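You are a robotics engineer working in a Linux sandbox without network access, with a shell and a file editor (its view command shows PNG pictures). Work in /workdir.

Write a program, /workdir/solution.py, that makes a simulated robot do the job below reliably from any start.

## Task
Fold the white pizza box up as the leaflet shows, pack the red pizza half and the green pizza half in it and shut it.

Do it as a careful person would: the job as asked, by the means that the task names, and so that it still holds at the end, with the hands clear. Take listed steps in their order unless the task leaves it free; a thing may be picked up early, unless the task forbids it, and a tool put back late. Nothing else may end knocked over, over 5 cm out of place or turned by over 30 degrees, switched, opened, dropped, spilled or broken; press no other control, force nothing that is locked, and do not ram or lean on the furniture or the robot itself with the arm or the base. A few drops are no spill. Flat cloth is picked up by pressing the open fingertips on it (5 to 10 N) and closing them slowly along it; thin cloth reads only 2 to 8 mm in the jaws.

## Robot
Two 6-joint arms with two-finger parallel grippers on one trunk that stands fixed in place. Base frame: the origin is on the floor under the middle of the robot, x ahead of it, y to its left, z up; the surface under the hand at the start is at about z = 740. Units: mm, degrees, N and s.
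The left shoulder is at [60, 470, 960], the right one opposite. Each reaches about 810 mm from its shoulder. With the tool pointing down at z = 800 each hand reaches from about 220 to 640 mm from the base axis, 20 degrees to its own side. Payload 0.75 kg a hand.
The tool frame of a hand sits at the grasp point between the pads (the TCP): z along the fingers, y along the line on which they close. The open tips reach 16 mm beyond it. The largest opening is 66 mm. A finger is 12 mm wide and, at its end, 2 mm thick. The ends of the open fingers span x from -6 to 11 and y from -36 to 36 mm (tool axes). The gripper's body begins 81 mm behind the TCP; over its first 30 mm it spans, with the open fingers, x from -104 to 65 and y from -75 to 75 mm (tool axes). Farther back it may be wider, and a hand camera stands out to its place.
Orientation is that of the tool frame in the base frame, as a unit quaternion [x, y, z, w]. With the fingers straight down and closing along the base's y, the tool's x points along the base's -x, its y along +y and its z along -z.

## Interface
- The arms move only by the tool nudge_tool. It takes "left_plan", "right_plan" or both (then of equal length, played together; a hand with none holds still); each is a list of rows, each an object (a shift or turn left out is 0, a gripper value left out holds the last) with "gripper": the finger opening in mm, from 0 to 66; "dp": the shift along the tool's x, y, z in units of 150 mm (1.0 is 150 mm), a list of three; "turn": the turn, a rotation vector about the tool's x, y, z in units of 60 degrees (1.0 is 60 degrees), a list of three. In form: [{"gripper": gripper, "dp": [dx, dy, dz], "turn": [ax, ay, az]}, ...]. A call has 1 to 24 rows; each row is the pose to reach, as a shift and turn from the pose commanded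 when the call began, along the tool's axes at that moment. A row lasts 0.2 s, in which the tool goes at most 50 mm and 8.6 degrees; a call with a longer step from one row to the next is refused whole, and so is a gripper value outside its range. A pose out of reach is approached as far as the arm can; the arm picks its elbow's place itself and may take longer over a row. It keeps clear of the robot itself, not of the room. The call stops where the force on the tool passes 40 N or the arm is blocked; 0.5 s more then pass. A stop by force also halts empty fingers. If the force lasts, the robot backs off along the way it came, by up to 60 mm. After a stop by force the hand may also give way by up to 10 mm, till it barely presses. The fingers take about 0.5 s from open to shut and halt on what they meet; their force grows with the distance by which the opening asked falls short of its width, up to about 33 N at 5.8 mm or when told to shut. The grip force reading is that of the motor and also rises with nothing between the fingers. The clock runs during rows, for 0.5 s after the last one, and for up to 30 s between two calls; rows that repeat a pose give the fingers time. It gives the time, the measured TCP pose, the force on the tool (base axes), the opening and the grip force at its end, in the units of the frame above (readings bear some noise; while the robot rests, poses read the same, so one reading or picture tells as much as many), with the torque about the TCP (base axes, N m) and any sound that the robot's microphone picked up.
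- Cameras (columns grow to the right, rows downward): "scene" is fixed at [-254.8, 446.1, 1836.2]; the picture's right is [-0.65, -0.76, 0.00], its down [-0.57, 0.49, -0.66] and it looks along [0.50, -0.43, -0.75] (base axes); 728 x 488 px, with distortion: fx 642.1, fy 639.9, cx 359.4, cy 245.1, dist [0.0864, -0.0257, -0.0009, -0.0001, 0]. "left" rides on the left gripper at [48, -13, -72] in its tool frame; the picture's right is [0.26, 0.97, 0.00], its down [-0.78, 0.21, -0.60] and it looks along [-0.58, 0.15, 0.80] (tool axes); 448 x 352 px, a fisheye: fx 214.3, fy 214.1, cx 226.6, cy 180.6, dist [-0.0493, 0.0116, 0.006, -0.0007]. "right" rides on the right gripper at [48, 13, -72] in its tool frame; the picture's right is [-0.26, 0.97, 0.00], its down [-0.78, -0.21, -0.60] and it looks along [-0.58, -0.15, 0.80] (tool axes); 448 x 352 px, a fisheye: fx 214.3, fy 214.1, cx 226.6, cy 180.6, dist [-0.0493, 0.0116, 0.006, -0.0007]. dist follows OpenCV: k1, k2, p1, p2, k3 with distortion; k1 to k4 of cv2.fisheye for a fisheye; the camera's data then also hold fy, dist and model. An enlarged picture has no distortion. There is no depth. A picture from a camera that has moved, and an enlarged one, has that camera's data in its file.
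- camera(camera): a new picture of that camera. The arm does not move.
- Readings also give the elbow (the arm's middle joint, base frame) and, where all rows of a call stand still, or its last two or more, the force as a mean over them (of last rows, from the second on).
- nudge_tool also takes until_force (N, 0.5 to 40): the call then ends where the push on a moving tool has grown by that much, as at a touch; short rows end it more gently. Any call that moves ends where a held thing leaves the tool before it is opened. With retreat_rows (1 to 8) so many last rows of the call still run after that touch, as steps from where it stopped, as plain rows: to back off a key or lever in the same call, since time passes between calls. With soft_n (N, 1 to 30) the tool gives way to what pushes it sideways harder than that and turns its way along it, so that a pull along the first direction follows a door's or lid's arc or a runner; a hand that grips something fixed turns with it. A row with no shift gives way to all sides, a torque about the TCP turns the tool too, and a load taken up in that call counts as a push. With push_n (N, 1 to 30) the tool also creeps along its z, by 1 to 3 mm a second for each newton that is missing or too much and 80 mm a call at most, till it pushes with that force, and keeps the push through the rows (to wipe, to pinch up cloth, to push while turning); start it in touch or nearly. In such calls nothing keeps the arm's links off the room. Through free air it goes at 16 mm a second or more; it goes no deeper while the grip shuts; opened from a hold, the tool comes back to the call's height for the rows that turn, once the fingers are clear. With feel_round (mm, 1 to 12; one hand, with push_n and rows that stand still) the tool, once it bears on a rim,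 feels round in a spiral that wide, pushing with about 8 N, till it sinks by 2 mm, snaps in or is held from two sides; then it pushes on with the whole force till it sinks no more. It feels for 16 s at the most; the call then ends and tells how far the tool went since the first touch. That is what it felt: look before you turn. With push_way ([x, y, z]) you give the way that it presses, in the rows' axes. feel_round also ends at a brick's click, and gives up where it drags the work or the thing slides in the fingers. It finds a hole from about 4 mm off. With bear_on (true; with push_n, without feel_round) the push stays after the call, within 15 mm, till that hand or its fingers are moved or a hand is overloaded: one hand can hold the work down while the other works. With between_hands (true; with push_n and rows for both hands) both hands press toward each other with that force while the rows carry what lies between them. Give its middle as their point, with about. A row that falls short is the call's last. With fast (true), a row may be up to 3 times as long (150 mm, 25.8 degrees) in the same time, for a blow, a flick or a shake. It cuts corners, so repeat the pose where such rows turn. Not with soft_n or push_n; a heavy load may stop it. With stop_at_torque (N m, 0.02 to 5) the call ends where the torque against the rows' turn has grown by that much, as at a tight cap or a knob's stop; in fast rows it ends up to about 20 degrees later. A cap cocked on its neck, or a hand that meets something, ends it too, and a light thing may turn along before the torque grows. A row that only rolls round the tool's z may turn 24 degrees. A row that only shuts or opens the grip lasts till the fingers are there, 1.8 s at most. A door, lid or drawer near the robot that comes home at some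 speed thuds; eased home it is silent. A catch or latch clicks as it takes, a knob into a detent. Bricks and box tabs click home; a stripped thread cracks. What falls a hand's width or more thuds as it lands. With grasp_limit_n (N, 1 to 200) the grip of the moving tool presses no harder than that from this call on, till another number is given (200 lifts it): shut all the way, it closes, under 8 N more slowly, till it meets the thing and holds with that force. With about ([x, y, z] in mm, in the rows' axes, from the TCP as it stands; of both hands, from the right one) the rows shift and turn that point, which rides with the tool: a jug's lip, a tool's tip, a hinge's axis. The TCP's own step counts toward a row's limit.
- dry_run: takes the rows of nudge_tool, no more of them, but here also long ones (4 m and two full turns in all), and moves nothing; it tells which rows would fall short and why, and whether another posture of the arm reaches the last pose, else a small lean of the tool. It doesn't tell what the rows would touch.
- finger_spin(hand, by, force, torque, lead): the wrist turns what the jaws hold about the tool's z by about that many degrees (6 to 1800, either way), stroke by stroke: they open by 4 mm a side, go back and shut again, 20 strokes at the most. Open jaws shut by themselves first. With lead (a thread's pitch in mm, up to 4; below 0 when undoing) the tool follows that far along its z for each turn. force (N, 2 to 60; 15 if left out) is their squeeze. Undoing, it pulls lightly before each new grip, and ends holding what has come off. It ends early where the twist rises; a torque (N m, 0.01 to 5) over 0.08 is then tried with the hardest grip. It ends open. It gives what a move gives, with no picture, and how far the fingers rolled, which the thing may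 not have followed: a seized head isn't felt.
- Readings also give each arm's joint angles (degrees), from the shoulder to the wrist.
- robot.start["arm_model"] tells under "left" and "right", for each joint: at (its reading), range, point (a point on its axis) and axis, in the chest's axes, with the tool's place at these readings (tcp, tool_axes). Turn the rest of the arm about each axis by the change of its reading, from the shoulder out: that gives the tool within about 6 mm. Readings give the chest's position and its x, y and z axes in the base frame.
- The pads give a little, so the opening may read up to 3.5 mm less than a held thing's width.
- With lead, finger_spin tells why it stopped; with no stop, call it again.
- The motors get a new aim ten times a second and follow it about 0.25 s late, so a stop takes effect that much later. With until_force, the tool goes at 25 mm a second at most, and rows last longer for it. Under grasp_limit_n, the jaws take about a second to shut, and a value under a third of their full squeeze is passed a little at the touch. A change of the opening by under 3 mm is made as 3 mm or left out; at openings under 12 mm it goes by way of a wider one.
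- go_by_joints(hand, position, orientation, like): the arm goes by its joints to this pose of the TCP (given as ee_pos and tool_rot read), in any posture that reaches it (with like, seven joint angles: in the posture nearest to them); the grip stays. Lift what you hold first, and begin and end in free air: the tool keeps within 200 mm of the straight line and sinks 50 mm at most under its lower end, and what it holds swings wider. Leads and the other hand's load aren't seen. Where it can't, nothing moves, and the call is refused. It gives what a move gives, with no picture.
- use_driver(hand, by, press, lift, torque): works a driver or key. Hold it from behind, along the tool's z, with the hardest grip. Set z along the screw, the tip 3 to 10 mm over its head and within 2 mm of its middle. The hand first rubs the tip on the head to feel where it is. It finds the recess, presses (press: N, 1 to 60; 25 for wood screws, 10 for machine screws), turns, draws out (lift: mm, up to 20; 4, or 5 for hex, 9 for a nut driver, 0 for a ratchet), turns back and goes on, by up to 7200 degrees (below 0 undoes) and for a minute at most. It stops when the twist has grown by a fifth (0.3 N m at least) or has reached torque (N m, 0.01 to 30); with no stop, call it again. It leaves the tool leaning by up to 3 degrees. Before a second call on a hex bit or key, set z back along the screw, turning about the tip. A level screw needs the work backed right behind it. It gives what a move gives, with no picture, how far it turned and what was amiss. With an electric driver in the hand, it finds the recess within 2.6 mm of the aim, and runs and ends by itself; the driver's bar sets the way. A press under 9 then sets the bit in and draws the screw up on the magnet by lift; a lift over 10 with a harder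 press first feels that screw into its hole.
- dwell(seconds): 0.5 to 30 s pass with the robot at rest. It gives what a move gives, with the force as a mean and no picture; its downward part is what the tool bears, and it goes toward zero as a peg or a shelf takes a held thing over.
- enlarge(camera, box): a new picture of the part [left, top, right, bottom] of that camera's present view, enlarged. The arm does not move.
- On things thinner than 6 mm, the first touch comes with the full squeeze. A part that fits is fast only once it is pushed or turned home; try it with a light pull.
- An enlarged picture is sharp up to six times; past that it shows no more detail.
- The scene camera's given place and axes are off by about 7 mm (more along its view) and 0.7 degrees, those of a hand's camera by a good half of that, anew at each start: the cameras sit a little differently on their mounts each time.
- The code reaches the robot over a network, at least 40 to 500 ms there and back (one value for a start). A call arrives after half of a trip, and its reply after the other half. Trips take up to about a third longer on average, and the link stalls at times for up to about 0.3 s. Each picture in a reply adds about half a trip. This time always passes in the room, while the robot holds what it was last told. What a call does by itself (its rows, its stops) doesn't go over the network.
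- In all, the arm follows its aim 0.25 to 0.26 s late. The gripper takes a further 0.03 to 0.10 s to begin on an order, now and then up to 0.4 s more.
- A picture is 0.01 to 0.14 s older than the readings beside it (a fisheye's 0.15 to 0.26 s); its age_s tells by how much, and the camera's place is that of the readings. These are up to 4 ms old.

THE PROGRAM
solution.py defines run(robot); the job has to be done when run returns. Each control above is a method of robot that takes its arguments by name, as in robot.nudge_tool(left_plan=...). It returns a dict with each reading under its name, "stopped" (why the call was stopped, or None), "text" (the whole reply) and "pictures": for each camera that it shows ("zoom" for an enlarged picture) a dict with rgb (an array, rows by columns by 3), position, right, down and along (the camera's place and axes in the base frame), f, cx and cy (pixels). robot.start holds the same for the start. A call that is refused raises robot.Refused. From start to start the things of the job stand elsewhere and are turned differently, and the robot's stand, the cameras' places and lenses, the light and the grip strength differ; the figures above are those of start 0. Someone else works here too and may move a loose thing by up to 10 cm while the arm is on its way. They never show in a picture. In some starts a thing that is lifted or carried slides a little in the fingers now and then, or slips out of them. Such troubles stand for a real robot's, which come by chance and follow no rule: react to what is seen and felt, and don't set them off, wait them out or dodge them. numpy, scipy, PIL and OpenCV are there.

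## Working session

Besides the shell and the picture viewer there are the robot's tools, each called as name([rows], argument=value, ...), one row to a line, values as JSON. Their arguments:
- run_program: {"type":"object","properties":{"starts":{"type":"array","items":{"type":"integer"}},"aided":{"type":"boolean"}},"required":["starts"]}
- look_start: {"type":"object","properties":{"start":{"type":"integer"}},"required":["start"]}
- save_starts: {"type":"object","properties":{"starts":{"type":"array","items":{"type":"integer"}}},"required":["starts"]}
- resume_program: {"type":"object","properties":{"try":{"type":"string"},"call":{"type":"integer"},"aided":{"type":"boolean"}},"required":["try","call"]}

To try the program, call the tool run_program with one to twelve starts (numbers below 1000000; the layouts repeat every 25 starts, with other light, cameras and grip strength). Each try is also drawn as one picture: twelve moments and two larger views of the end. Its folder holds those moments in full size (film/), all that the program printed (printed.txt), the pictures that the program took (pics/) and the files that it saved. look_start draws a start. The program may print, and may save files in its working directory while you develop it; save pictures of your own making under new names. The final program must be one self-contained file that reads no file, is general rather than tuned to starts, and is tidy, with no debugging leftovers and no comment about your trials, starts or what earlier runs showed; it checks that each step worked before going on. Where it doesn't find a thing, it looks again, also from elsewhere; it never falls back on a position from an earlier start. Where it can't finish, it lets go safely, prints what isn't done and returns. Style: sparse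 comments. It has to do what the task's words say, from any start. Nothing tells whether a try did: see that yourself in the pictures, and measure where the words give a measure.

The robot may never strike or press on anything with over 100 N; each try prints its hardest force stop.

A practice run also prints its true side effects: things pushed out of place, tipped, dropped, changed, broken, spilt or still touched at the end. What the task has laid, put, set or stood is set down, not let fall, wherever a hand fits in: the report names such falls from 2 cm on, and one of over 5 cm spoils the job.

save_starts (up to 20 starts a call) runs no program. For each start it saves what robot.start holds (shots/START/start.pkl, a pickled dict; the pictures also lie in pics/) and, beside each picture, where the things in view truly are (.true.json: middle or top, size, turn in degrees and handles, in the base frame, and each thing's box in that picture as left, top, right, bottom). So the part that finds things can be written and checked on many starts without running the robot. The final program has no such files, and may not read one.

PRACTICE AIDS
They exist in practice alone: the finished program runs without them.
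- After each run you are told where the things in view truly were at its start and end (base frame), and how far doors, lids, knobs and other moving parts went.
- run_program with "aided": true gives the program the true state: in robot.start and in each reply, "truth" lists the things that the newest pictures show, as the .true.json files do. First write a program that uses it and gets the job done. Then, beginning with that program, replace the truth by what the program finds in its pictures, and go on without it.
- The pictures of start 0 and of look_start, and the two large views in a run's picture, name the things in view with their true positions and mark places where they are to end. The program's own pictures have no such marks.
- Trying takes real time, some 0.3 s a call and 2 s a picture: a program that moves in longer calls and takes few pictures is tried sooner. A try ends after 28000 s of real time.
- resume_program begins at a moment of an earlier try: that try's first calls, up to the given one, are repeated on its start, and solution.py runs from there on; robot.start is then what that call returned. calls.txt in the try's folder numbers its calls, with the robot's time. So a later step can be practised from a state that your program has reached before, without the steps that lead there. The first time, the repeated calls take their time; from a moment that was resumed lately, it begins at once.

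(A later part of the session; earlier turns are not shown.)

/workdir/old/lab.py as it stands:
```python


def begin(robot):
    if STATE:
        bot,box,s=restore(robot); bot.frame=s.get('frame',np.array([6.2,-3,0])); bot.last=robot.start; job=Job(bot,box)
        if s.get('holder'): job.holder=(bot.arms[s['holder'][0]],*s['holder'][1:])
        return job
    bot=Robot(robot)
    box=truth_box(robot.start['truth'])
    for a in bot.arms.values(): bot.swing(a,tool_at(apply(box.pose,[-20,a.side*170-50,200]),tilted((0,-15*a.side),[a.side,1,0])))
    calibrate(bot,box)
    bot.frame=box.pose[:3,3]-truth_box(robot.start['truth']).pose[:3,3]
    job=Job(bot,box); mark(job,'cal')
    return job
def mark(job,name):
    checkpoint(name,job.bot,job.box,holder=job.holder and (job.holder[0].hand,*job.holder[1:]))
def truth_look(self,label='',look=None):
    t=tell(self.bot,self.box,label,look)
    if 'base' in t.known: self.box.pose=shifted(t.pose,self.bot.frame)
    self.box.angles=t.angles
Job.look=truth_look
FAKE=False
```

```bash
cd /workdir && cat dev/head.py dev/model.py dev/arm.py
```

```text
"""Folds the pizza box as its leaflet shows, packs both pizza halves in it and shuts it."""
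import re
from collections import Counter
from functools import partial
from itertools import product

import cv2
import numpy as np
from scipy.ndimage import map_coordinates
from scipy.optimize import least_squares
from scipy.spatial.transform import Rotation

HANDS = ('left', 'right')
TABLE = 740.0
UP = np.array([0.0, 0.0, 1.0])


class Retry(Exception):
    """A step has to be broken off and begun anew after another look."""


class Failed(Exception):
    """The job can't be finished."""


# ---------------------------------------------------------------- geometry
def unit(v):
    v = np.asarray(v, float)
    return v / np.linalg.norm(v, axis=-1, keepdims=True)


def rot(v):
    angle = np.sqrt(v[0] ** 2 + v[1] ** 2 + v[2] ** 2)
    if angle < 1e-12:
        return np.eye(3)
    x, y, z = v[0] / angle, v[1] / angle, v[2] / angle
    K = np.array([[0, -z, y], [z, 0, -x], [-y, x, 0]])
    return np.eye(3) + np.sin(angle) * K + (1 - np.cos(angle)) * K @ K


def rotvec(R):
    return Rotation.from_matrix(R).as_rotvec()


def pose(p, R):
    T = np.eye(4)
    T[:3, :3], T[:3, 3] = R, p
    return T


def inv(T):
    return pose(-T[:3, :3].T @ T[:3, 3], T[:3, :3].T)


def apply(T, points):
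    return np.asarray(points, float) @ T[:3, :3].T + T[:3, 3]


def small(x):
    """The pose of a shift in mm and a rotation vector in degrees."""
    return pose(x[:3], rot(np.radians(x[3:6])))


def gap(A, B):
    """Shift (mm) and turn (degrees) from A to B, in the outer axes."""
    return np.r_[B[:3, 3] - A[:3, 3], np.degrees(rotvec(B[:3, :3] @ A[:3, :3].T))]


def shifted(T, by):
    return pose(T[:3, 3] + by, T[:3, :3])


def blend(A, B, t):
    return pose(A[:3, 3] + (B[:3, 3] - A[:3, 3]) * t, A[:3, :3] @ rot(rotvec(A[:3, :3].T @ B[:3, :3]) * t))


def planar(x, y, yaw):
    return pose([x, y, TABLE], rot(UP * np.radians(yaw)))


def frame(z, y):
    z = unit(z)
    y = unit(np.asarray(y, float) - z * np.dot(y, z))
    return np.column_stack([np.cross(y, z), y, z])


def sind(a):
    return np.sin(np.radians(a))


def cosd(a):
    return np.cos(np.radians(a))


# ---------------------------------------------------------------- the box
# Box frame: origin on the table under the middle of the base, +Y to the front wall, +X to the left side.
CARD = 3.0


def mirrored(points):
    return [(-x, y) for x, y in points[::-1]]


def whole(half):
    return half + mirrored(half)


def blank_panels():
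    """Name -> (parent, point on the crease, way from the crease into the panel, outline when flat)."""
    panels = {
        'base': (None, (0, 0), (0, 0), whole([(76.5, -69), (76.5, 69)])),
        'front': ('base', (0, 69), (0, 1), whole([(76.5, 69), (77.8, 75), (77.8, 114)])),
        'top': ('front', (0, 114), (0, 1), whole([(73.5, 114), (73.5, 121)])),
        'inner': ('top', (0, 121), (0, 1), whole([(73.5, 121), (70.6, 164.3), (59, 164.3), (57, 167.3),
                                                  (26, 167.3), (24, 164.3)])),
        'back': ('base', (0, -69), (0, -1), whole([(76.5, -114), (76.5, -69)])),
        'lid': ('back', (0, -114), (0, -1), whole([(72.5, -242), (72.5, -114)])),
        'flap': ('lid', (0, -242), (0, -1), whole([(55.7, -278.7), (67, -242)])),
    }
    pairs = {
        'side': ('base', (76.5, 0), (1, 0), [(76.5, -66), (121.2, -66), (121.2, 66), (76.5, 66)]),
        'fear': ('side', (0, 66), (0, 1), [(79.6, 66), (119.5, 66), (119.5, 105), (109.5, 125), (79.6, 125)]),
        'bear': ('side', (0, -66), (0, -1), [(79.6, -117.6), (109.5, -117.6), (119.5, -98), (119.5, -66), (79.6, -66)]),
        'wing': ('lid', (72.2, 0), (1, 0), [(72.2, -235.3), (108.9, -221), (108.9, -160.6), (101.5, -146.5),
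                                            (93.5, -134.5), (86.5, -126.5), (79, -122), (72.2, -120.8)]),
    }
    for name, (parent, (x, y), (u, v), outline) in pairs.items():
        paired = parent == 'side'
        panels[name + 'L'] = (parent + 'L' * paired, (x, y), (u, v), outline)
        panels[name + 'R'] = (parent + 'R' * paired, (-x, y), (-u, v), mirrored(outline))
    return panels


PANELS = blank_panels()
NAMES = list(PANELS)
HINGES = NAMES[1:]
SLOTS = [[(x, 61), (x, 65.6), (x + 36, 65.6), (x + 36, 61)] for x in (-59.5, 23.5)]


def panel_poses(angles):
    """Each panel's map from the flat blank's middle plane to the box frame."""
    poses = {'base': pose([0, 0, CARD / 2], np.eye(3))}
    for name in HINGES:
        parent, (x, y), (u, v), _ = PANELS[name]
        R = rot(np.array([v, -u, 0.0]) * np.radians(angles.get(name, 0.0)))
        poses[name] = poses[parent] @ pose(np.array([x, y, 0.0]) - R @ [x, y, 0.0], R)
    return poses


def within(outline, xy):
    inside = np.zeros(len(xy), bool)
    for (x0, y0), (x1, y1) in zip(outline, outline[1:] + outline[:1]):
        if y0 != y1:
            inside ^= ((y0 > xy[:, 1]) != (y1 > xy[:, 1])) & (xy[:, 0] < x0 + (xy[:, 1] - y0) * (x1 - x0) / (y1 - y0))
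    return inside


def edge_samples(spacing=4.0):
    """Points along all outlines: panel, place, outward normal and whether the edge is a crease."""
    rows = []
    for k, name in enumerate(NAMES):
        for outline in [PANELS[name][3]] + (SLOTS if name == 'base' else []):
            for a, b in zip(outline, outline[1:] + outline[:1]):
                a, b = np.array(a, float), np.array(b, float)
                n = int(round(np.linalg.norm(b - a) / spacing))
                out = unit([b[1] - a[1], a[0] - b[0]])
                rows += [(k, *(a + (b - a) * (i + .5) / n), *out) for i in range(n)]
    rows = np.array(rows)
    beyond = rows[:, 1:3] + .8 * rows[:, 3:5]
    crease = np.any([within(PANELS[n][3], beyond) & (rows[:, 0] != k) for k, n in enumerate(NAMES)], axis=0)
    flat = np.zeros((len(rows), 1))
    return rows[:, 0].astype(int), np.hstack([rows[:, 1:3], flat]), np.hstack([rows[:, 3:5], flat]), crease


EDGE_PANEL, EDGE_AT, EDGE_OUT, EDGE_CREASE = edge_samples()
FLAT = np.stack(np.meshgrid(np.arange(-120, 121, 4.0), np.arange(-278, 168, 4.0), [0]), -1).reshape(-1, 3)
FACES = {name: FLAT[within(PANELS[name][3], FLAT[:, :2])] for name in NAMES}


# ---------------------------------------------------------------- the arms
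TIP = np.array([3.4, 0.0, 16.5])                        # middle of the shut fingertips, tool axes
FRICTION = np.array([.29, .58, .36, .13, .10, .27])     # degrees by which each joint trails its aim
SAG = np.array([0, .135, .135, 0, 0, 0])                # degrees per N m of the arm's own weight
GIVE = np.array([.55, .27, .25, .6, .25, 3.0])          # degrees per N m of a load


def block(x, y, z):
    return np.array([(a, b, c) for a in x for b in y for c in z], float)


def hand_parts(width, side):
    """Convex hulls that cover the gripper, in tool axes."""
    finger = np.vstack([block((-1.6, 8.4), (0, 2.5), [16.5]), block((-25, 19), (5.5, 25), [-40]),
                        block((-27, 30), (7, 26), (-48, -60)), block((-20, 20), (7, 26), [-78])])
    finger[:, 1] += width / 2
    return [finger, finger * [1, -1, 1], block((-22, 22), (-75, 75), (-76, -106)),
            block((38, 66), (-13 * side - 14, -13 * side + 14), (-71, -95)), block((-36, 32), (-24, 24), (-100, -215)),
            np.vstack([block((-62, -100), (-23, 23), [-100]), block((-30, -114), (-23, 23), (-118, -142))])]


class Arm:
    """An arm's kinematics, with what has been learned of its joint offsets and its camera's mount."""

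    def __init__(self, hand, start):
        model = start['arm_model'][hand]
        self.hand, self.side = hand, 1 if hand == 'left' else -1
        self.used = [k for k, axis in enumerate(model['axis']) if np.any(axis)]
        chest = pose(start['chest position'], np.array(start['chest axes']).T)
        self.zero = np.array(model['at'])[self.used]
        self.limits = np.array(model['range'])[self.used]
        self.points = apply(chest, np.array(model['point'])[self.used])
        self.axes = unit(np.array(model['axis'])[self.used] @ chest[:3, :3].T)
        self.tool = chest @ pose(model['tcp'], Rotation.from_matrix(np.array(model['tool_axes']).T).as_matrix())
        self.offsets, self.base, self.mount, self.bias = np.zeros(6), np.zeros(3), np.zeros(6), np.zeros(6)
        self.update(start)
        self.aim, self.goal, self.push = self.read, self.read, np.zeros(3)

    def update(self, reply):
        self.read = pose(reply[self.hand + '_ee_pos'], Rotation.from_quat(reply[self.hand + '_tool_rot']).as_matrix())
        self.q = np.array(reply[self.hand + '_joint angles'])[self.used]
        self.width = reply[self.hand + '_width']
        self.force = np.array(reply[self.hand + '_force'])
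        self.torque = np.array(reply[self.hand + '_torque'])

    def forward(self, q):
        """The tool's pose, each joint's axis and a point on it."""
        R, p = np.eye(3), np.zeros(3)
        axes, points = [], []
        for angle, axis, point in zip(np.radians(q - self.zero), self.axes, self.points):
            axes.append(R @ axis)
            points.append(R @ point + p)
            R = R @ rot(axis * angle)
            p = points[-1] - R @ point
        return pose(p, R) @ self.tool, np.array(axes), np.array(points)

    def jacobian(self, q):
        T, axes, points = self.forward(q)
        return T, np.vstack([np.cross(axes, T[:3, 3] - points).T * np.pi / 180, axes.T])

    def solve(self, target, q):
        """Joint angles for a pose, found from q on, and how far they miss it."""
        weight = np.array([1, 1, 1, 4, 4, 4.0])
        for _ in range(40):
            T, J = self.jacobian(q)
            miss, J = gap(T, target) * weight, J * weight[:, None]
            step = np.linalg.solve(J.T @ J + .02 * np.eye(6), J.T @ miss)
            if abs(step).max() < .01:
                break
            q = np.clip(q + step * min(1, 12 / abs(step).max()), *self.limits.T)
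        return q, np.linalg.norm(miss)

    def joints_for(self, target, q):
        """The joint readings at which the tool truly is at the target."""
        q, miss = self.solve(shifted(target, -self.base), q + self.offsets)
        return q - self.offsets, miss

    def spans(self, target):
        """Whether the wrist stays far enough inside the arm's length."""
        return np.linalg.norm(apply(target, [0, 0, -200]) - self.points[1]) < 596

    def follows(self, poses):
        q = posture(self, poses[0])
        for target in poses:
            q, miss = self.joints_for(target, q)
            if miss > 1 or q[4] < 12:
                return False
        return True

    def error(self, q):
        """The map from where the tool is read to where it is."""
        return shifted(self.forward(q + self.offsets)[0], self.base) @ inv(self.forward(q)[0])

    def sag(self, q):
        T, axes, points = self.forward(q)
        loads = [(8, 1, .4 * points[1] + .6 * points[2]), (7, 2, .45 * points[2] + .55 * points[4]),
                 (8, 5, apply(T, [-10, 0, -120]))]
        torque = [sum(w * axes[j] @ np.cross(at - points[j], UP) for w, k, at in loads if k >= j) for j in range(6)]
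        return SAG * torque / 1000 + self.bias

    def strain(self, q, push):
        """How far the joints' aims must lie ahead for the fingertips to push with that force."""
        T, axes, points = self.forward(q)
        return GIVE * (np.cross(axes, apply(T, TIP) - points) @ push) / 1000

    @property
    def true(self):
        return self.error(self.q) @ self.read

    @property
    def tip(self):
        return apply(self.true, TIP)

    def parts(self, q=None, width=None):
        """Convex hulls that cover the gripper and the links, in the base frame."""
        T, _, points = self.forward((self.q if q is None else q) + self.offsets)
        hulls = [apply(T, part) for part in hand_parts(self.width if width is None else width, self.side)]
        cube = block((-1, 1), (-1, 1), (-1, 1))
        for a, b, radius in ((1, 2, 42), (2, 4, 32)):
            hulls.append(np.vstack([points[a] + radius * cube, points[b] + radius * cube]))
        return [hull + self.base for hull in hulls]


def tool_at(point, R, finger=0.0):
    """The tool's pose that puts a fingertip (so far along the tool's y from the middle) at a point."""
    return pose(point - R @ (TIP + [0, finger, 0]), R)


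class Robot:
    """Moves the hands to true poses, making up for the joints' offsets, sag and friction."""

    def __init__(self, robot):
        self.robot = robot
        self.arms = {hand: Arm(hand, robot.start) for hand in HANDS}
        self.left, self.right = self.arms.values()
        self.heard, self.carrying = '', False

    def call(self, name, **arguments):
        reply = self.last = getattr(self.robot, name)(**arguments)
        if 'left_ee_pos' in reply:
            for arm in self.arms.values():
                arm.update(reply)
        self.heard += str(reply.get('heard', ''))
        return reply

    def other(self, arm):
        return self.right if arm is self.left else self.left

    def swing(self, arm, target):
        """A long way through free air; it also makes the commanded pose known again."""
        q, _ = arm.joints_for(target, posture(arm, target))
        aim = arm.forward(q + arm.sag(q))[0]
        self.call('go_by_joints', hand=arm.hand, position=aim[:3, 3].tolist(), like=np.insert(q, 2, 0).tolist(),
                  orientation=Rotation.from_matrix(aim[:3, :3]).as_quat().tolist())
        arm.aim, arm.goal = aim, target

    def aims(self, arm, rows):
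        """Poses to command so that the tool passes through the given ones with the given pushes."""
        q = arm.solve(arm.read, arm.q)[0]
        last = q + arm.strain(q, arm.push)
        way = np.clip((arm.solve(arm.aim, q)[0] - last - arm.sag(q)) / FRICTION, -1, 1)
        aims = []
        for target, push in rows:
            q, miss = arm.joints_for(target, q)
            if miss > 3:
                raise Retry(f'the {arm.hand} hand does not reach {target[:3, 3].round()}')
            ahead = q + arm.strain(q, push)
            way, last = np.clip(way + (ahead - last) / .07, -1, 1), ahead
            aims.append(arm.forward(ahead + arm.sag(q) + FRICTION * way)[0])
        return aims

    def move(self, paths, grip=None, step=30.0, rest=0, **options):
        """Takes each arm of paths through its poses, or pairs of pose and push on the fingertips."""
        paths = {arm: [p if isinstance(p, tuple) else (p, np.zeros(3)) for p in (path if isinstance(path, list) else [path])]
                 for arm, path in paths.items()}
        rows = {arm: [(arm.goal, arm.push)] for arm in paths}
        for k in range(max(map(len, paths.values()))):
            legs = {arm: (*rows[arm][-1], *path[min(k, len(path) - 1)]) for arm, path in paths.items()}
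            gaps = np.array([np.r_[gap(A, B), b - a] for A, a, B, b in legs.values()])
            count = int((np.linalg.norm(gaps.reshape(-1, 3, 3), axis=2) / [step, 5.5, 4]).max()) + 1
            for arm, (A, a, B, b) in legs.items():
                rows[arm] += [(blend(A, B, t), a + (b - a) * t) for t in np.arange(1, count + 1) / count]
        self.play({arm: rows[arm][1:] + rows[arm][-1:] * rest for arm in paths}, grip or {}, options)

    def play(self, rows, grip, options):
        aims = {arm: self.aims(arm, rows[arm]) for arm in rows}
        for first in range(0, max(map(len, rows.values())), 24):
            plans = {}
            for arm in rows:
                steps = [inv(arm.aim) @ aim for aim in aims[arm][first:first + 24]]
                plan = [{'dp': (D[:3, 3] / 150).tolist(), 'turn': (np.degrees(rotvec(D[:3, :3])) / 60).tolist()} for D in steps]
                if arm in grip:
                    plan[0]['gripper'] = float(grip[arm])
                plans[arm.hand + '_plan'] = plan
            stopped = self.call('nudge_tool', **plans, **options)['stopped']
            if stopped:
                for arm in rows:
                    arm.aim, arm.goal, arm.push = arm.read, arm.true, np.zeros(3)
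                if self.carrying or 'held thing' not in stopped:
                    raise Retry(stopped)
                # Card that gives way between the fingers reads as a lost hold.
                done = first + max([1, *map(int, re.findall(r'row (\d+)', stopped))])
                return self.play({arm: path[done:] or path[-1:] * 2 for arm, path in rows.items()}, grip, options)
            for arm in rows:
                arm.aim, (arm.goal, arm.push) = aims[arm][first:first + 24][-1], rows[arm][first:first + 24][-1]

    def reach(self, paths, grip=None, within=1.2, **options):
        """A move through free air that is corrected till the fingertips are where they should be."""
        for _ in range(4):
            before = {arm: arm.q for arm in paths}
            self.move(paths, grip, **options)
            for arm in paths:
                q = arm.solve(arm.read, arm.q)[0]
                wanted = arm.joints_for(arm.goal, q)[0]
                gain = np.where(abs(q - before[arm]) > .15, .5, .35) * [1, 1, 1, .5, 1, .5]
                arm.bias = np.clip(arm.bias + gain * np.clip(wanted - q, -.4, .4), -1.5, 1.5)
            paths, grip = {arm: arm.goal for arm in paths if np.linalg.norm(arm.tip - apply(arm.goal, TIP)) > within}, None
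            if not paths:
                break


def posture(arm, target):
    """A first guess of the joint angles for a pose, with the elbow up and the wrist bent downward."""
    wrist = apply(target, [0, 0, -200]) - arm.points[1]
    q = np.array([-arm.side * np.degrees(np.arctan2(wrist[1], wrist[0])), 20, 100, 0, 50, 0])
    guesses = [arm.solve(target, q + [0, 0, 0, 0, 0, roll]) for roll in (0, -100, 100)]
    return min(guesses, key=lambda g: g[1] + 5 * (g[0][4] < 0) + abs(g[0][5]) / 100)[0]
```

```bash
cd /workdir && cat dev/hands.py dev/pack.py
```

```text
# ---------------------------------------------------------------- handling card
def facing(box, lean, x):
    """Tool axes with the fingers leaning by these angles toward the box's X and Y, and the tool's x along about x."""
    z = unit([np.tan(np.radians(lean[0])), np.tan(np.radians(lean[1])), -1])
    return box.pose[:3, :3] @ frame(z, np.cross(z, [*x, 0]))


def tip_at(point, R, finger=0.0):
    """The tool's pose with the lowest corner of the shut tips, or of one finger's inner face, at a point."""
    corners = block((-1.4, 8.2), [finger] if finger else (-2, 2), [16.5]) @ R.T
    weights = np.exp(-corners[:, 2] * 2)
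    low = weights @ corners / weights.sum()
    return pose(point - [low[0], low[1], corners[:, 2].min()], R)


def lifted(T, height):
    return shifted(T, UP * max(0.0, TABLE + height - apply(T, TIP)[2]))


def crossing(arm, A, B):
    """Poses from A to B that roll the hand the way its wrist allows."""
    home = np.arctan2(*(arm.points[0] - B[:3, 3])[1::-1])
    rolls = [(np.arctan2(T[0, 1], -T[1, 1]) - home + np.pi) % (2 * np.pi) - np.pi for T in (A, B)]
    poses = []
    for t in (.25, .5, .75):
        roll, between = home + (1 - t) * rolls[0] + t * rolls[1], (1 - t) * A + t * B
        poses.append(tool_at(apply(between, TIP), frame(between[:3, 2], [np.sin(roll), -np.cos(roll), 0])))
    return poses + [B]


class Crease:
    """A place on a crease: where its panel's outer face lies at each angle."""

    def __init__(self, box, name, along=0.0):
        parent, (x, y), (u, v), _ = PANELS[name]
        T, self.name = box.panels()[parent], name
        self.origin = apply(T, [x if u else along, y if v else along, 0])
        self.flat, self.inside = T[:3, :3] @ [u, v, 0], T[:3, 2]

    def out(self, angle):
        return cosd(angle) * self.flat + sind(angle) * self.inside

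    def at(self, angle, radius, off=0.0):
        return self.origin + radius * self.out(angle) - (CARD / 2 + off) * self.out(angle + 90)

    def outer(self, R, width):
        """Where along the tool's y the finger is that stands farther out on the flat panel."""
        return np.sign(R[:, 1] @ self.flat) * width / 2


class Hands(Eyes):
    """The ways in which the two hands work on card."""

    holder = None

    def hover(self, targets, grip=None, height=75.0):
        """Takes hands up and across till they stand over their poses, clear of the box."""
        height = max(height, self.box.points()[:, 2].max() - TABLE + 25)
        self.bot.move({arm: lifted(arm.goal, height) for arm in targets})
        self.bot.move({arm: crossing(arm, arm.goal, lifted(T, height)) for arm, T in targets.items()}, grip, rest=1)

    def pin(self, worker, start, width, spot, lean, force=20.0, height=CARD):
        """Pins the box down with one hand's shut fingertips and brings the other hand to its start."""
        holder = self.bot.other(worker)
        T = tip_at(self.at(*spot, height), facing(self.box, lean, (0, -holder.side)))
        self.hover({holder: T, worker: start}, {holder: 0, worker: width})
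        self.confirm(holder, worker)
        self.bot.reach({holder: shifted(T, 10 * UP)})
        self.holder = holder, T, force
        self.bot.move({holder: [T, (T, -force * UP)]}, step=5)
        self.bot.reach({worker: start}, rest=1)
        self.confirm(worker)

    def release(self):
        arm, T, _ = self.holder
        self.holder = None
        self.bot.move({arm: [T, shifted(T, 12 * UP)]}, step=8)

    def work(self, arm, path, **options):
        """A move of one hand while the other pins the box and takes up half of the push."""
        path = [p if isinstance(p, tuple) else (p, np.zeros(3)) for p in path]
        holder, T, force = self.holder
        self.bot.move({arm: path, holder: [(T, -.5 * push * [1, 1, 0] - force * UP) for _, push in path]}, **options)

    def scoop(self, arm, crease, length, R, push=16.0, upto=31):
        """Lifts a flat panel's edge by friction till its crease keeps a bend. Tells whether the finger kept the edge."""
        out, finger, edge = crease.flat, crease.outer(R, arm.width), crease.at(0, length)

        def beside(x, z):
            return tip_at(edge + x * out + z * UP, R, finger)

        def where():
            return (apply(arm.true, TIP + [0, finger, 0]) - edge) @ np.c_[out, UP]

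        self.bot.reach({arm: beside(4, 12)}, within=2)
        self.work(arm, [beside(4, 0), (beside(4, 0), -6 * UP), (beside(-2, 0), -7 * out - 7 * UP),
                        (beside(-1, 0), -push * out - 7 * UP)], step=5)
        before, risen = where(), 0
        path = [(beside(-1, 0), -push * out - UP)]
        for angle in range(4, 65, 4):
            path.append((beside(length * (cosd(angle) - 1) - 1, length * sind(angle)), -push * out + 2 * UP))
            if angle < 24 or angle % 8:
                continue
            self.work(arm, path, step=2)
            path, (x, z) = [], where()
            if before[0] - x - length + np.sqrt(max(length ** 2 - z ** 2, 0)) > 7:
                break
            risen = np.degrees(np.arcsin(min(1, (z - before[1]) / length)))
            if risen > upto:
                break
        self.work(arm, [beside(0, z), beside(10, z)])
        return risen > upto - 7

    def turn_up(self, arm, crease, length, R, start, upto, width):
        """Gets behind a panel's raised edge, turns it over its crease and holds it there till the fold has set."""
        out = crease.flat

        def behind(angle, opening):
            depth = np.interp(angle, (35, 65), (min(10, length * sind(start)), 10))
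            point = crease.at(angle, length) - depth * crease.out(max(angle, 80))
            push = 4 * crease.out(angle + 90) - max(0, 16 - angle / 4.5) * crease.out(angle)
            return tip_at(point, R, crease.outer(R, opening)), push

        outside, touch = (tip_at(crease.at(0, r), R, crease.outer(R, 66)) for r in (length + 5, length * cosd(start)))
        self.bot.reach({arm: shifted(outside, 8 * UP)}, within=2)
        if start < 45:
            self.work(arm, [outside, (outside, -5 * UP), (touch, -8 * out - 5 * UP), (touch, -14 * out - 3 * UP)], step=5)
        self.work(arm, [behind(a, 66) for a in np.linspace(min(start + 5, 60), 70, 9)], step=4)
        # The opening narrows about the standing tool, so that the working finger never backs off.
        self.work(arm, [(arm.goal, arm.push)], grip={arm: width}, rest=2)
        reached = np.degrees(np.arctan2(length * sind(70) - 10, length * cosd(70) - 33 + width / 2))
        self.work(arm, [behind(a, width) for a in np.linspace(reached + 8, upto, 9)], step=6)
        T, push = behind(upto, width)
        for extra in range(2, 21, 2):
            if gap(arm.true, T)[:3] @ crease.out(upto + 90) < 1 or arm.force[2] > 26:
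                break
            self.work(arm, [(T, push + extra * crease.out(upto + 90))], rest=6)
        self.bot.call('dwell', seconds=5)
        away = shifted(T, (upto < 120) * 25 * out)
        self.work(arm, [away, shifted(away, 10 * UP), shifted(away, 50 * UP)])

    def fold_panel(self, arm, name, along, length, R, upto, width, spot, lean, force):
        """Folds a panel up off the table while the other hand pins its neighbour at a spot."""
        crease, start = Crease(self.box, name, along), self.box.angles[name]
        self.pin(arm, tip_at(crease.at(0, length + 5) + 15 * UP, R, crease.outer(R, 66)), 66, spot, lean, force)
        if start < 10:
            if not any(self.scoop(arm, crease, length, R) for _ in range(3)):
                return
            start = 14
        self.turn_up(arm, Crease(self.box, name, along + 10 * arm.side * (name != 'flap')), length, R, start, upto, width)

    def drag(self, target):
        """Drags the box by the friction of both hands' fingertips on its flat parts."""
        flat = max(self.box.angles['front'], self.box.angles['top']) < 4
        spots = {self.left: (0, 90 if flat else 10, CARD), self.right: (0, -205, CARD)}
        axes = {arm: tilted((5, -20 * arm.side), (arm.side, 0, 0)) for arm in spots}
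        paths = {}
        for arm, spot in spots.items():
            points = [apply(blend(self.box.pose, target, t), spot) for t in np.linspace(0, 1, 5)]
            poses = [tip_at(point, axes[arm]) for point in points]
            push = 4 * unit(points[-1] - points[0]) - 10 * UP
            paths[arm] = [poses[0], (poses[0], -10 * UP)] + [(T, push) for T in poses] + [poses[-1], shifted(poses[-1], 15 * UP)]
        self.hover({arm: path[0] for arm, path in paths.items()}, dict.fromkeys(spots, 0))
        self.confirm(self.left, self.right)
        self.bot.reach({arm: shifted(path[0], 10 * UP) for arm, path in paths.items()})
        self.bot.move(paths, step=8)

    def carry(self, target):
        """Takes the tray by its front wall and slides it to a new place."""
        arm = self.left
        T = tool_at(self.at(0, 65.5, 22), facing(self.box, (5, -2), (-1, 0)))
        self.hover({arm: T}, {arm: 30})
        self.bot.reach({arm: shifted(T, 45 * UP)}, rest=1)
        self.confirm(arm)
        self.bot.reach({arm: T})
        self.bot.move({arm: T}, {arm: 5}, rest=4)
        T = target @ inv(self.box.pose) @ T
        self.bot.reach({arm: T}, step=10)
        self.bot.move({arm: T}, {arm: 30}, rest=3)


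# ---------------------------------------------------------------- packing
CARRY = 57.0                                                        # a carried half's height over the table
SLOT = 35.0                                                         # how far from the box's middle the first half lies
GRIP = 30
STAND = np.array([(182, y, 835) for y in range(-400, 401, 10)])     # the front edge of the robot's stand


def clearance(arm, T, points):
    """How near the hand's body comes to any of the points."""
    local = apply(inv(T), points)
    return min(np.linalg.norm(np.maximum(0, np.maximum(part.min(0) - local, local - part.max(0))), axis=1).min()
               for part in hand_parts(0, arm.side)[2:])


class Packing(Hands):
    def packed(self, half):
        """Whether a half lies flat on the base, clear of where the wings and the flap will go."""
        x, y, z = apply(inv(self.box.pose), half.outline()).T
        return abs(x).max() < 66 and y.max() < 57 and y.min() > -67 and z.max() < CARD + 21

    def ways(self, half, placed):
        """Ways for a half to a place in the box, as its poses, by way of various points beside the box."""
        start, end = (pose([*T[:2, 3], TABLE + CARRY], T[:3, :3]) for T in (half.pose, placed))
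        start[2, 3] = max(start[2, 3], half.pose[2, 3] + 10)
        vias = [blend(start, end, .5)] + [pose(self.at(x, y, CARRY), blend(start, end, turned)[:3, :3])
                                          for x in (100, 150) for y in (-15, 15, 45) for turned in (.3, .6, .9)]
        return [[half.pose, start] + [blend(A, B, t) for A, B in ((start, via), (via, end)) for t in (.25, .5, .75, 1)] + [placed]
                for via in vias]

    def plan(self, half, x):
        """The hand, its grip on the half and the half's way, with the hand as upright as its reach allows."""
        card = self.box.points()[::3]
        obstacles = np.vstack([card, STAND] + [other.outline() for other in self.halves if other is not half])
        tall = card[card[:, 2] > TABLE + CARRY - 4]
        options = []
        for lean, arm, turn in product(range(0, 49, 3), (self.left, self.right), (0, 180)):
            R = facing(self.box, (6 if x > 25 else -6, -arm.side * lean), (0, arm.side))
            depth = -((block((-1.4, 8.2), (-33, 33), [16.5]) - TIP) @ R.T)[:, 2].min()
            placed = self.box.pose @ small([x, -2, CARD, 0, 0, turn])
            grip = inv(placed) @ tool_at(self.at(x, -2 - arm.side * lean / 9, CARD + 1.5 + depth), R)
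            if not (arm.spans(half.pose @ grip) and arm.spans(placed @ grip)):
                continue
            for way in self.ways(half, placed):
                if all(arm.spans(T @ grip) for T in way):
                    room = min([clearance(arm, T @ grip, obstacles) for T in way[:-1]]
                               + [np.linalg.norm(tall[:, :2] - T[:2, 3], axis=1).min(initial=99) - 50 for T in way[2:-1]])
                    length = sum(np.linalg.norm(gap(A, B)) for A, B in zip(way, way[1:]))
                    options.append((lean + 4 * max(0, 14 - room) + length / 30, arm, grip, way))
            if options and min(option[0] for option in options) < lean + 15:
                break
        for _, arm, grip, way in sorted(options, key=lambda option: option[0]):
            if arm.follows([T @ grip for T in way]):
                return arm, grip, way
        raise Retry('no hand reaches it')

    def pack(self, half, x):
        arm, grip, way = self.plan(half, x)
        self.hover({self.bot.other(arm): self.lookout(330, -130 * arm.side, 200)[self.bot.other(arm)]})
        self.hover({arm: half.pose @ grip}, {arm: 66})
        self.bot.reach({arm: shifted(half.pose @ grip, 45 * UP)}, rest=1)
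        self.confirm_half(half, arm)
        self.bot.reach({arm: shifted(half.pose @ grip, 20 * UP)})
        self.bot.reach({arm: half.pose @ grip}, step=8)
        self.bot.move({arm: arm.goal}, {arm: 0}, rest=6, grasp_limit_n=GRIP)
        try:
            if not 42 < arm.width < 54:
                raise Retry('the fingers did not close on it')
            self.bot.carrying = True
            self.bot.move({arm: [T @ grip for T in way[1:-1]]}, step=20)
            self.bot.reach({arm: shifted(way[-1] @ grip, 18 * UP)}, step=12)
            self.bot.move({arm: [way[-1] @ grip, (way[-1] @ grip, -2 * UP)]}, step=4, rest=1)
        finally:
            self.bot.carrying = False
            self.bot.move({arm: arm.goal}, {arm: min(66, max(arm.width, 48) + 7)}, rest=3, grasp_limit_n=200)
        self.bot.move({arm: shifted(arm.goal, 25 * UP)}, step=6)

    def shift_aside(self, half):
        """Pushes a half toward the far side wall, to make room for the fingers that bring the other."""
        arm, (x, y, _) = self.left, apply(inv(self.box.pose), half.pose[:3, 3])
        R = facing(self.box, (15, -12), (0, 1))
        start, end = (tip_at(self.at(to, y, CARD + 5), R) for to in (x - 36, SLOT - 27.5))
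        self.hover({arm: start}, {arm: 0})
        self.bot.reach({arm: shifted(start, 45 * UP)}, rest=1)
        self.confirm(arm)
        self.bot.reach({arm: start})
        self.bot.reach({arm: end}, step=3)
        self.bot.move({arm: shifted(end, -5 * self.box.pose[:3, 0])})
```

```bash
cd /workdir && cat dev/job.py dev/eyes.py dev/lab.py dev/dbg.py
```

```text
# ---------------------------------------------------------------- the job
NEAR_ROOM = 364.0       # how far out the box must stand for a hand to work between it and the robot


class Job(Packing):
    def __init__(self, robot):
        super().__init__(robot)
        self.overfold = {'side': 158.0, 'fear': 150.0, 'bear': 150.0, 'wing': 156.0, 'flap': 98.0}
        self.tries = Counter()

    def fold_side(self, name):
        sign = 1 if name == 'sideL' else -1
        self.fold_panel(self.left, name, 0, 44.7, facing(self.box, (-5 * sign, -22), (0, 1)), self.overfold[name[:4]], 24,
                        (-42 * sign, -5), (4 * sign, 27), 21)

    def fold_ear(self, name):
        box, sign = self.box, 1 if name[-1] == 'L' else -1
        arm = self.left if name[0] == 'f' else self.right
        crease, end, start = Crease(box, name, 88 * sign), arm.side, min(box.angles[name] - 12, 60)
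        angles = np.r_[np.linspace(start, 72, 10), np.linspace(88, self.overfold[name[:4]], 7)]
        poses = []
        for a in angles:
            lean = sign * np.interp(a, (45, 90, 150), (-4, 0, 18)), -end * np.interp(a, (0, 90, 150), (4, 22, 25))
            R = facing(box, lean, (0, end))
            finger = (15 if a < 80 else 6) * np.sign(R[:, 1] @ box.pose[:3, 0] * sign)
            poses.append(tool_at(crease.at(a, 45 + 3 * end, 1 + 4 * abs(sind(a))), R, finger))
        self.pin(arm, shifted(poses[0], 42 * UP), 30, (0, -92 if end > 0 else 55), (0, 30 * end))
        self.bot.reach({arm: poses[0]})
        path = [(T, 3 * crease.out(a + 90)) for a, T in zip(angles, poses)]
        self.work(arm, path[:10], step=8)
        self.work(arm, path[10:], grip={arm: 12}, step=8)
        self.bot.call('dwell', seconds=5)
        away = shifted(poses[-3], 25 * crease.out(angles[-3]))
        self.work(arm, [poses[-3], away, shifted(away, 50 * UP)])

    def on_inner(self, front, roll, lean=20, width=66, force=4.0, radius=28):
        """The rear fingertip on the inner wall, when that has been rolled so far over the front wall."""
        top = min(.72 * roll, 95)
        crease = Crease(self.box.copy(front=front, top=top), 'inner')
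        R = facing(self.box, (8, -lean), (-1, 0))
        return tool_at(crease.at(roll - top, radius), R, -width / 2), force * crease.out(roll - top + 90)

    def fold_front(self):
        box, arm = self.box, self.left
        crease, R = Crease(box, 'front'), facing(box, (12, -5), (-1, 0))
        self.pin(arm, tip_at(crease.at(0, 99) + 15 * UP, R, 33), 66, (0, -25), (-10, 31), 18)
        if box.angles['front'] + box.angles['top'] < 12:
            self.scoop(arm, Crease(box, 'top'), 50.3, R, 16, 40)
        R = facing(box, (8, -33), (-1, 0))
        under = [tip_at(crease.at(0, r) + 2 * UP, R) for r in (105, 90)]
        self.bot.move({arm: shifted(under[0], 28 * UP)}, {arm: 0})
        self.bot.reach({arm: under[0]})
        self.work(arm, under[1:] + [self.on_inner(a, 0, 33 - a / 7, 0, 2, 32) for a in range(10, 91, 10)], step=8)
        for width in range(11, 67, 11):
            self.work(arm, [self.on_inner(90, 0, 20, width, 2, 32)], grip={arm: width}, step=3)
        self.work(arm, [self.on_inner(90, roll, radius=np.interp(roll, (60, 120), (28, 33))) for roll in range(15, 121, 15)], step=6)
        for roll, lean, width, radius in ((120, 14, 56, 33), (125, 9, 47, 36), (135, 6, 41, 41), (148, 4, 36, 45)):
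            self.work(arm, [self.on_inner(88, roll, lean, width, 1, radius)], grip={arm: width}, step=3, rest=2)
        # The tabs drag on the base: squeeze low and lift a little till both walls meet, then push them home.
        R = facing(box, (8, -4), (-1, 0))
        for width, lift in ((27, 0), (0, 3), (0, 6), (0, 9), (0, 12)):
            T = tool_at(self.at(0, 70.5 - (width or arm.width - 3) / 2, 9), R)
            self.work(arm, [(T, lift * UP)], grip={arm: width}, step=3, rest=4)
            if arm.width < 11:
                break
        T = tool_at(self.at(0, 66, 9), R)
        self.work(arm, [(T, -12 * UP), (T, -27 * UP)], step=3, rest=5)
        self.work(arm, [T], grip={arm: 26}, rest=3)
        self.work(arm, [shifted(T, 60 * UP)])

    def press_front(self):
        arm = self.left
        T = tip_at(self.at(0, 62, 48), facing(self.box, (5, 0), (0, 1)))
        self.hover({arm: T}, {arm: 0})
        self.confirm(arm)
        self.bot.reach({arm: shifted(T, 10 * UP)})
        self.bot.move({arm: [T, (T, -24 * UP)]}, step=4, rest=5)
        self.bot.move({arm: T}, step=8)

    def fold_wing(self, name):
        sign = 1 if name == 'wingL' else -1
        self.fold_panel(self.right, name, -182, 36.7, facing(self.box, (-5 * sign, 22), (0, -1)), self.overfold[name[:4]], 12,
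                        (-38 * sign, -170), (8 * sign, -27), 20)

    def fold_flap(self):
        """The flap is folded only to a right angle: its spring is what keeps the lid shut."""
        self.fold_panel(self.right, 'flap', 0, 36.7, facing(self.box, (8, 5), (-1, 0)), self.overfold['flap'], 66,
                        (0, -128), (0, -33), 18)

    def behind_lid(self, back, lid, radius, finger, force=2.0, lean=33):
        crease = Crease(self.box.copy(back=back), 'lid')
        return tool_at(crease.at(lid, radius, 1), facing(self.box, (5, lean), (-1, 0)), finger), force * crease.out(lid + 90)

    def raise_back(self):
        box, arm = self.box, self.right
        R, forward = facing(box, (5, 33), (-1, 0)), box.pose[:3, 1]

        def under_flap(angle):
            return tool_at(Crease(box.copy(back=.65 * angle, lid=.35 * angle), 'flap').at(58, 9), R, -33)

        self.pin(arm, shifted(under_flap(0), -30 * forward), 66, (0, -8), (0, -28), 18)
        self.work(arm, [shifted(under_flap(0), -4 * forward)] + [(under_flap(a), 7 * forward + UP) for a in range(0, 41, 4)], step=8)
        low = tool_at(self.at(0, -262, 4), R, -33)
        self.work(arm, [shifted(under_flap(25), -6 * forward), shifted(under_flap(12), -14 * forward), low])
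        arc = [self.behind_lid(.65 * a, .35 * a, 112, -33) for a in range(10, 111, 10)]
        self.work(arm, [shifted(low, 36 * forward)] + arc, step=12)
        self.bot.call('dwell', seconds=2)
        self.work(arm, [T for T, _ in arc[:2:-1]], step=20)
        self.work(arm, [shifted(arm.goal, -80 * R[:, 2] - 5 * forward)])

    def cupping(self, lid, force=3.0):
        """The open right hand with one fingertip behind the back wall and the other on the lid."""
        lean = np.interp(lid, (63, 90), (33, 24))
        return self.behind_lid(90, lid, (66 * cosd(lean) - 1.5) / sind(lid), 33, force, lean)

    def shut(self):
        box, arm, left = self.box, self.right, self.left
        forward = box.pose[:3, 1]
        arc = [(.65 * a, .35 * a, 112) for a in range(40, 91, 10)] + [(75, 28, 85), (88, 32, 55), (90, 40, 55), (90, 50, 55)]
        R = facing(box, (5, -25), (-1, 0))
        T = tip_at(self.at(0, 69, 48), facing(box, (5, -35), (-1, 0)))
        start = shifted(self.behind_lid(*arc[0], 33)[0], -50 * forward)
        self.hover({left: T, arm: start}, {left: 0, arm: 66})
        self.confirm(left, arm)
        self.bot.reach({left: shifted(T, 10 * UP), arm: start}, rest=1)
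        self.confirm(left)
        self.holder = left, T, 14
        self.bot.move({left: [T, (T, -14 * UP)]}, step=5)
        self.work(arm, [self.behind_lid(*step, 33, 3) for step in arc] + [self.cupping(57)], step=8)
        self.holder = None
        self.bot.move({left: [T, shifted(T, 4 * UP), tool_at(self.at(0, 95, 62), R)]}, step=8)

        def tucking(lid, flap, below, force):
            return tool_at(Crease(box.copy(back=90, lid=lid), 'flap').at(flap, 36.7, 2) - below * UP, R), -force * forward

        self.bot.move({arm: self.cupping(63)}, step=4)
        self.bot.move({left: [tucking(63, flap, -8, (flap - 55) / 10) for flap in (55, 65, 80, 95, 102)]}, step=4)
        for lid, z in ((68, 56), (73, 52), (78, 50), (83, 50)):
            self.bot.move({left: (tool_at(self.at(0, 58, z), R), -4 * forward), arm: self.cupping(lid, 7)}, step=3, rest=1)
        self.bot.move({left: [shifted(left.goal, 8 * forward + 8 * UP), shifted(left.goal, 35 * forward + 25 * UP)]}, step=8)
        self.bot.move({arm: self.cupping(90, 6)}, step=3, rest=5)
        T = self.cupping(90)[0]
        self.bot.move({arm: [T, shifted(T, 10 * UP - 10 * forward), shifted(T, 60 * UP - 20 * forward)]}, step=6)

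    def next_step(self):
        """What is to be done next, how, and where the box has to stand for it; None when all is done."""
        a, far = self.box.angles, self.board - 132
        if a['inner'] < 75:
            for name, x in (('sideL', min(far, NEAR_ROOM)), ('sideR', NEAR_ROOM)):
                if a[name] < 87 and max(a['fear' + name[-1]], a['bear' + name[-1]]) < 45:
                    return name, partial(self.fold_side, name), x, 27
            for name, x in (('bearR', NEAR_ROOM), ('fearR', NEAR_ROOM), ('bearL', min(far, NEAR_ROOM)), ('fearL', min(far, NEAR_ROOM))):
                if a[name] < 80:
                    return name, partial(self.fold_ear, name), x, 27
            return 'front', self.fold_front, min(far, NEAR_ROOM), 27
        if a['top'] < 85.5:
            return 'top', self.press_front, min(far, NEAR_ROOM), 27
        if a['back'] < 20:
            for name, x in (('wingL', min(far + 12, NEAR_ROOM - 10)), ('wingR', NEAR_ROOM - 10)):
                if a[name] < 88:
                    return name, partial(self.fold_wing, name), x, 98
            if a['flap'] < 45:
                return 'flap', self.fold_flap, NEAR_ROOM - 10, 98
            return 'back', self.raise_back, NEAR_ROOM - 10, 98
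        if a['back'] + a['lid'] < 176:
            red, green = self.halves
            if not self.packed(red):
                return 'red', partial(self.pack, red, 16), 330, 10
            if not self.packed(green):
                if apply(inv(self.box.pose), red.pose[:3, 3])[0] < SLOT - 4:
                    return 'aside', partial(self.shift_aside, red), 330, 10
                return 'green', partial(self.pack, green, -28), 330, 10
            return 'lid', self.shut, 330, 10

    def do(self):
        while step := self.next_step():
            name, action, x, y = step
            off = gap(self.box.pose, planar(x, y, 0))
            if abs(off[0]) > 4 or abs(off[1]) > 12 or abs(off[5]) > 3:
                name, action = 'place', partial(self.carry if self.box.angles['inner'] > 75 else self.drag, planar(x, y, 0))
            self.tries[name] += 1
            if self.tries[name] > (30 if name == 'place' else 4):
                raise Failed(name)
            self.step(name, action)

    def step(self, name, action):
        try:
            action()
            if self.holder:
                self.release()
        except Retry as reason:
            print(f'{name}: {reason}')
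            self.holder = None
        self.look(name)


class Eyes:
    """Keeps track of where the box and the pizza halves are."""

    def __init__(self, robot):
        self.bot = Robot(robot)
        self.left, self.right = self.bot.left, self.bot.right

    def at(self, *point):
        return apply(self.box.pose, point)

    def lookout(self, x, y, height):
        return {arm: tool_at([x, y + 125 * arm.side, TABLE + height], tilted((5, -14 * arm.side), (0, 1, 0)))
                for arm in (self.left, self.right)}

    def overview(self):
        x, y, _ = self.at(-15, -45, 0)
        targets = self.lookout(np.clip(x, 280, 400), np.clip(y, -120, 120), 195)
        self.hover(targets, dict.fromkeys(targets, 66))
        return [hand_view(self.bot, arm) for arm in targets]


FAKE=False; USE_TRUTH=True; TRACE=(); STOP=None
def snap(job,view): 
    return dict(data={k:v for k,v in view.data.items()},pose=view.pose,hidden=view.hidden,slack=view.slack)
def merge_truth(job,reply):
    for x in reply.get('truth') or []: job.truth[x['name']]=x
def true_state(job):
    t=truth_box(list(job.truth.values()),job.tbox)
    if 'base' not in t.known:
        for n,p in (('back',(0,-69,1.5)),('front',(0,69,1.5))):
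            x=[v for k,v in job.truth.items() if SHORT.get(k[16:])==n]
    job.tbox=t
    box=Box(shifted(t.pose,job.bot.frame),t.angles)
    halves={}
    for n in ('red','green'):
        x=job.truth.get(n+' pizza half') 
        if x: job.thalves[n]=pose(np.array(x['centre'])-8*UP+job.bot.frame,rot(UP*np.radians(x['yaw']))); job.ttilt[n]=x['tilt']
    job.truth={}
    return box
_hand_view=hand_view
JOB=[]
def hand_view(bot,arm,*a,**k):
    v=_hand_view(bot,arm,*a,**k)
    if JOB: merge_truth(JOB[0],bot.last); JOB[0].shots.append(snap(JOB[0],v))
    return v
def record(job,kind,before):
    box=true_state(job); job.count+=1
    pickle.dump(dict(kind=kind,views=job.shots,before=before,truth=(box.pose,box.angles),halves=dict(job.thalves),clock=job.bot.clock),open('d_%03d.pkl'%job.count,'wb'))
    job.shots=[]
    return box
def state(job):
    return dict(box=(job.box.pose.copy(),dict(job.box.angles)),halves=[(h.name,h.pose) for h in getattr(job,'halves',[])],board=getattr(job,'board',None))
def save(job,name):
    pickle.dump(dict(clock=job.bot.clock,calls=job.bot.calls,arms={h:a.__dict__ for h,a in job.bot.arms.items()},frame=job.bot.frame,thalves=job.thalves,tbox=(job.tbox.pose,job.tbox.angles),count=job.count,**state(job)),open(f'ck_{name}.pkl','wb'))
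_call=Robot.call
def call(self,name,**k):
    self.calls=getattr(self,'calls',0)+1
    r=_call(self,name,**k); self.clock=r.get('clock',getattr(self,'clock',0))
    if r.get('stopped'): print('   stopped:',r['stopped'][:80])
    if r.get('heard'): print('   heard:',r['heard'])
    if JOB and JOB[0].now in TRACE and name=='nudge_tool': tell(self,JOB[0].box,'   +')
    return r
Robot.call=call
_step=Job.step
def step(job,name,action):
    job.now=name
    _step(job,name,action)
    if name==STOP: raise SystemExit
Job.step=step
def show(box,prev):
    return '%.0f %.0f %.0f '%(*box.pose[:2,3],np.degrees(np.arctan2(box.pose[1,0],box.pose[0,0])))+' '.join(f'{n}={v:.0f}' for n,v in box.angles.items() if abs(v-prev[n])>1.5)
def truth_look(job,name=''):
    before=state(job); job.shots=[]
    job.overview()
    job.box=record(job,name,before)
    job.halves=[Half(n,job.thalves[n]) for n in ('red','green')]
    print(job.count,name,'|',show(job.box,before['box'][1]),*([gap(job.box.pose,h.pose)[[0,1,2,5]] for h in job.halves] if name in('red','green','aside','lid') else []))
    save(job,job.count)
def truth_confirm(job,*arms):
    job.shots=[]; before=state(job)
    for a in arms[-2:]:
        if isinstance(a,Arm): hand_view(job.bot,a)
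    record(job,'confirm '+job.now,before)
def begin(robot):
    job=Job.__new__(Job); job.truth={}; job.shots=[]; job.thalves={}; job.ttilt={}; job.count=0; job.now=''
    if STATE:
        s=pickle.loads(base64.b64decode(STATE)); start=robot.start
        class Bot(Robot):
            def __init__(self,robot):
                self.robot,self.heard,self.carrying,self.arms=robot,'',False,{}
                for h in HANDS:
                    a=self.arms[h]=Arm.__new__(Arm); a.__dict__=s['arms'][h]
                self.left,self.right=self.arms.values(); self.frame,self.calls,self.clock=s['frame'],s['calls'],s['clock']
        old=globals()['Robot']; globals()['Robot']=Bot; job.__init__(robot); globals()['Robot']=old
        job.box,job.tbox,job.thalves,job.count,job.board=Box(*s['box']),Box(*s['tbox']),s['thalves'],s['count'],s['board']
        job.halves=[Half(*h) for h in s['halves']]; JOB[:]=[job]
        return job
    job.__init__(robot); bot=job.bot; JOB[:]=[job]; bot.frame=np.zeros(3); merge_truth(job,robot.start); job.tbox=Box(np.eye(4))
    job.box=Box(np.eye(4))
    for a,T in job.lookout(350,-20,330).items(): bot.swing(a,T)
    for a in bot.arms.values(): hand_view(bot,a,slack=(15,4))
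    job.box=record(job,'survey',state(job)); start=job.box.pose.copy()
    calibrate(bot,job.box)
    record(job,'cal',state(job))
    bot.frame=job.box.pose[:3,3]-start[:3,3]
    r,g=(job.thalves[n][:3,3] for n in ('red','green')); d=unit(r-g)
    job.board=(r[0]+g[0])/2-58*abs(d[1])-90*abs(d[0])+bot.frame[0]
    job.look('start')
    return job
def run(robot):
    if USE_TRUTH: Job.look,Job.confirm,Job.confirm_half=truth_look,truth_confirm,truth_confirm
    job=begin(robot)
    try: job.do()
    except SystemExit: pass
    except Failed as e: print('FAILED',e)
    print('!',show(job.box,dict.fromkeys(HINGES,0)))


import pickle
np.set_printoptions(precision=1, suppress=True, linewidth=220)
SHORT={'lid':'lid','right lid wing':'wingR','left lid wing':'wingL','inner wall':'inner','wall top':'top','lid flap':'flap','front wall':'front','back wall':'back','right back ear':'bearR','left back ear':'bearL','right front ear':'fearR','left front ear':'fearL','left side':'sideL','right side':'sideR'}
def truth_box(tr,box=None):
    box=box.copy() if box else Box(np.eye(4)); box.known=[]
    for x in tr or []:
        if x['name']=='white pizza box':
            box.pose=planar(*x['centre'][:2],x['yaw']-180); box.tilt=x['tilt']; box.z=x['centre'][2]; box.known.append('base')
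        elif x['name'][16:] in SHORT and 'now' in x: box.angles[SHORT[x['name'][16:]]]=x['now']; box.known.append(SHORT[x['name'][16:]])
    return box
def overlay(view,box,name,scale=2):
    im=cv2.resize(view.rgb.astype(np.uint8)[...,::-1],None,fx=scale,fy=scale,interpolation=cv2.INTER_CUBIC)
    c,_=cv2.findContours(cv2.resize(view.hidden,None,fx=scale,fy=scale),cv2.RETR_LIST,cv2.CHAIN_APPROX_SIMPLE); cv2.drawContours(im,c,-1,(255,120,0),1)
    own,_,uv,n,faint=box.edges(view)
    for p,f in zip(uv,faint): cv2.circle(im,tuple(int(round(v)) for v in (p+.5)*scale-.5),1,(0,140,255) if f else (0,255,0),-1)
    if name: cv2.imwrite(name,im)
    return im
import base64
STATE=None
def tell(bot,box,label='',look=None):
    r=bot.call('camera',camera=look) if look else bot.last
    t=truth_box(r.get('truth'),box)
    rel=inv(box.pose)@shifted(t.pose,getattr(bot,'frame',0))
    print(label,'| box',rel[:2,3],'%.0f'%np.degrees(np.arctan2(rel[1,0],rel[0,0])),*(['tilt',t.tilt,'z',t.z] if getattr(t,'tilt',0) else []),' '.join(f'{n}={t.angles[n]:.1f}' for n in HINGES if n in t.known and abs(t.angles[n])>.9 and (abs(t.angles[n]-box.angles[n])>.6 or label[:1]=='!')),
          *([f'| {a.hand[0]} {apply(inv(box.pose),a.tip)} F{(box.pose[:3,:3].T@a.force).round()} w{a.width:.0f}' for a in bot.arms.values()] if label[-1:]=='+' else []),bot.heard)
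    bot.heard=''
    return t
from scipy.optimize import nnls
def hull_gap(A,B):
    if (np.maximum(A.min(0)-B.max(0),B.min(0)-A.max(0))>60).any(): return 60.
    D=(A[:,None]-B).reshape(-1,3)
    w,r=nnls(np.vstack([D.T,np.full(len(D),1e3)]),np.r_[0,0,0,1e3])
    return float(np.linalg.norm(D.T@w/w.sum()))
PARTS=['f+','f-','rail','cam','body','dummy']
def hands_gap(TL,wl,TR,wr):
    return min((hull_gap(apply(TL,a),apply(TR,b)),PARTS[i],PARTS[j]) for i,a in enumerate(hand_parts(wl,1)) for j,b in enumerate(hand_parts(wr,-1)))
PLATFORM=block((-200,182),(-700,700),(790,835))
def slabs(box):
    P=box.panels()
    return {n:apply(P[n],[(x,y,z) for x,y in PANELS[n][3] for z in (-1.5,1.5)]) for n in NAMES}
def surround(T,w,side,box=None,fingers=False):
    """Smallest gap of the hand's body to platform, table and (if given) box panels."""
    out=[]
    for i,h in enumerate(hand_parts(w,side)):
        h=apply(T,h); out.append((hull_gap(h,PLATFORM),PARTS[i],'platform'))
        if i>1 or h[:,2].min()<TABLE-3: out.append((h[:,2].min()-TABLE,PARTS[i],'table'))
        if box and (i>1 or fingers): out+=[(hull_gap(h,s),PARTS[i],n) for n,s in slabs(box).items()]
    return min(out)
```

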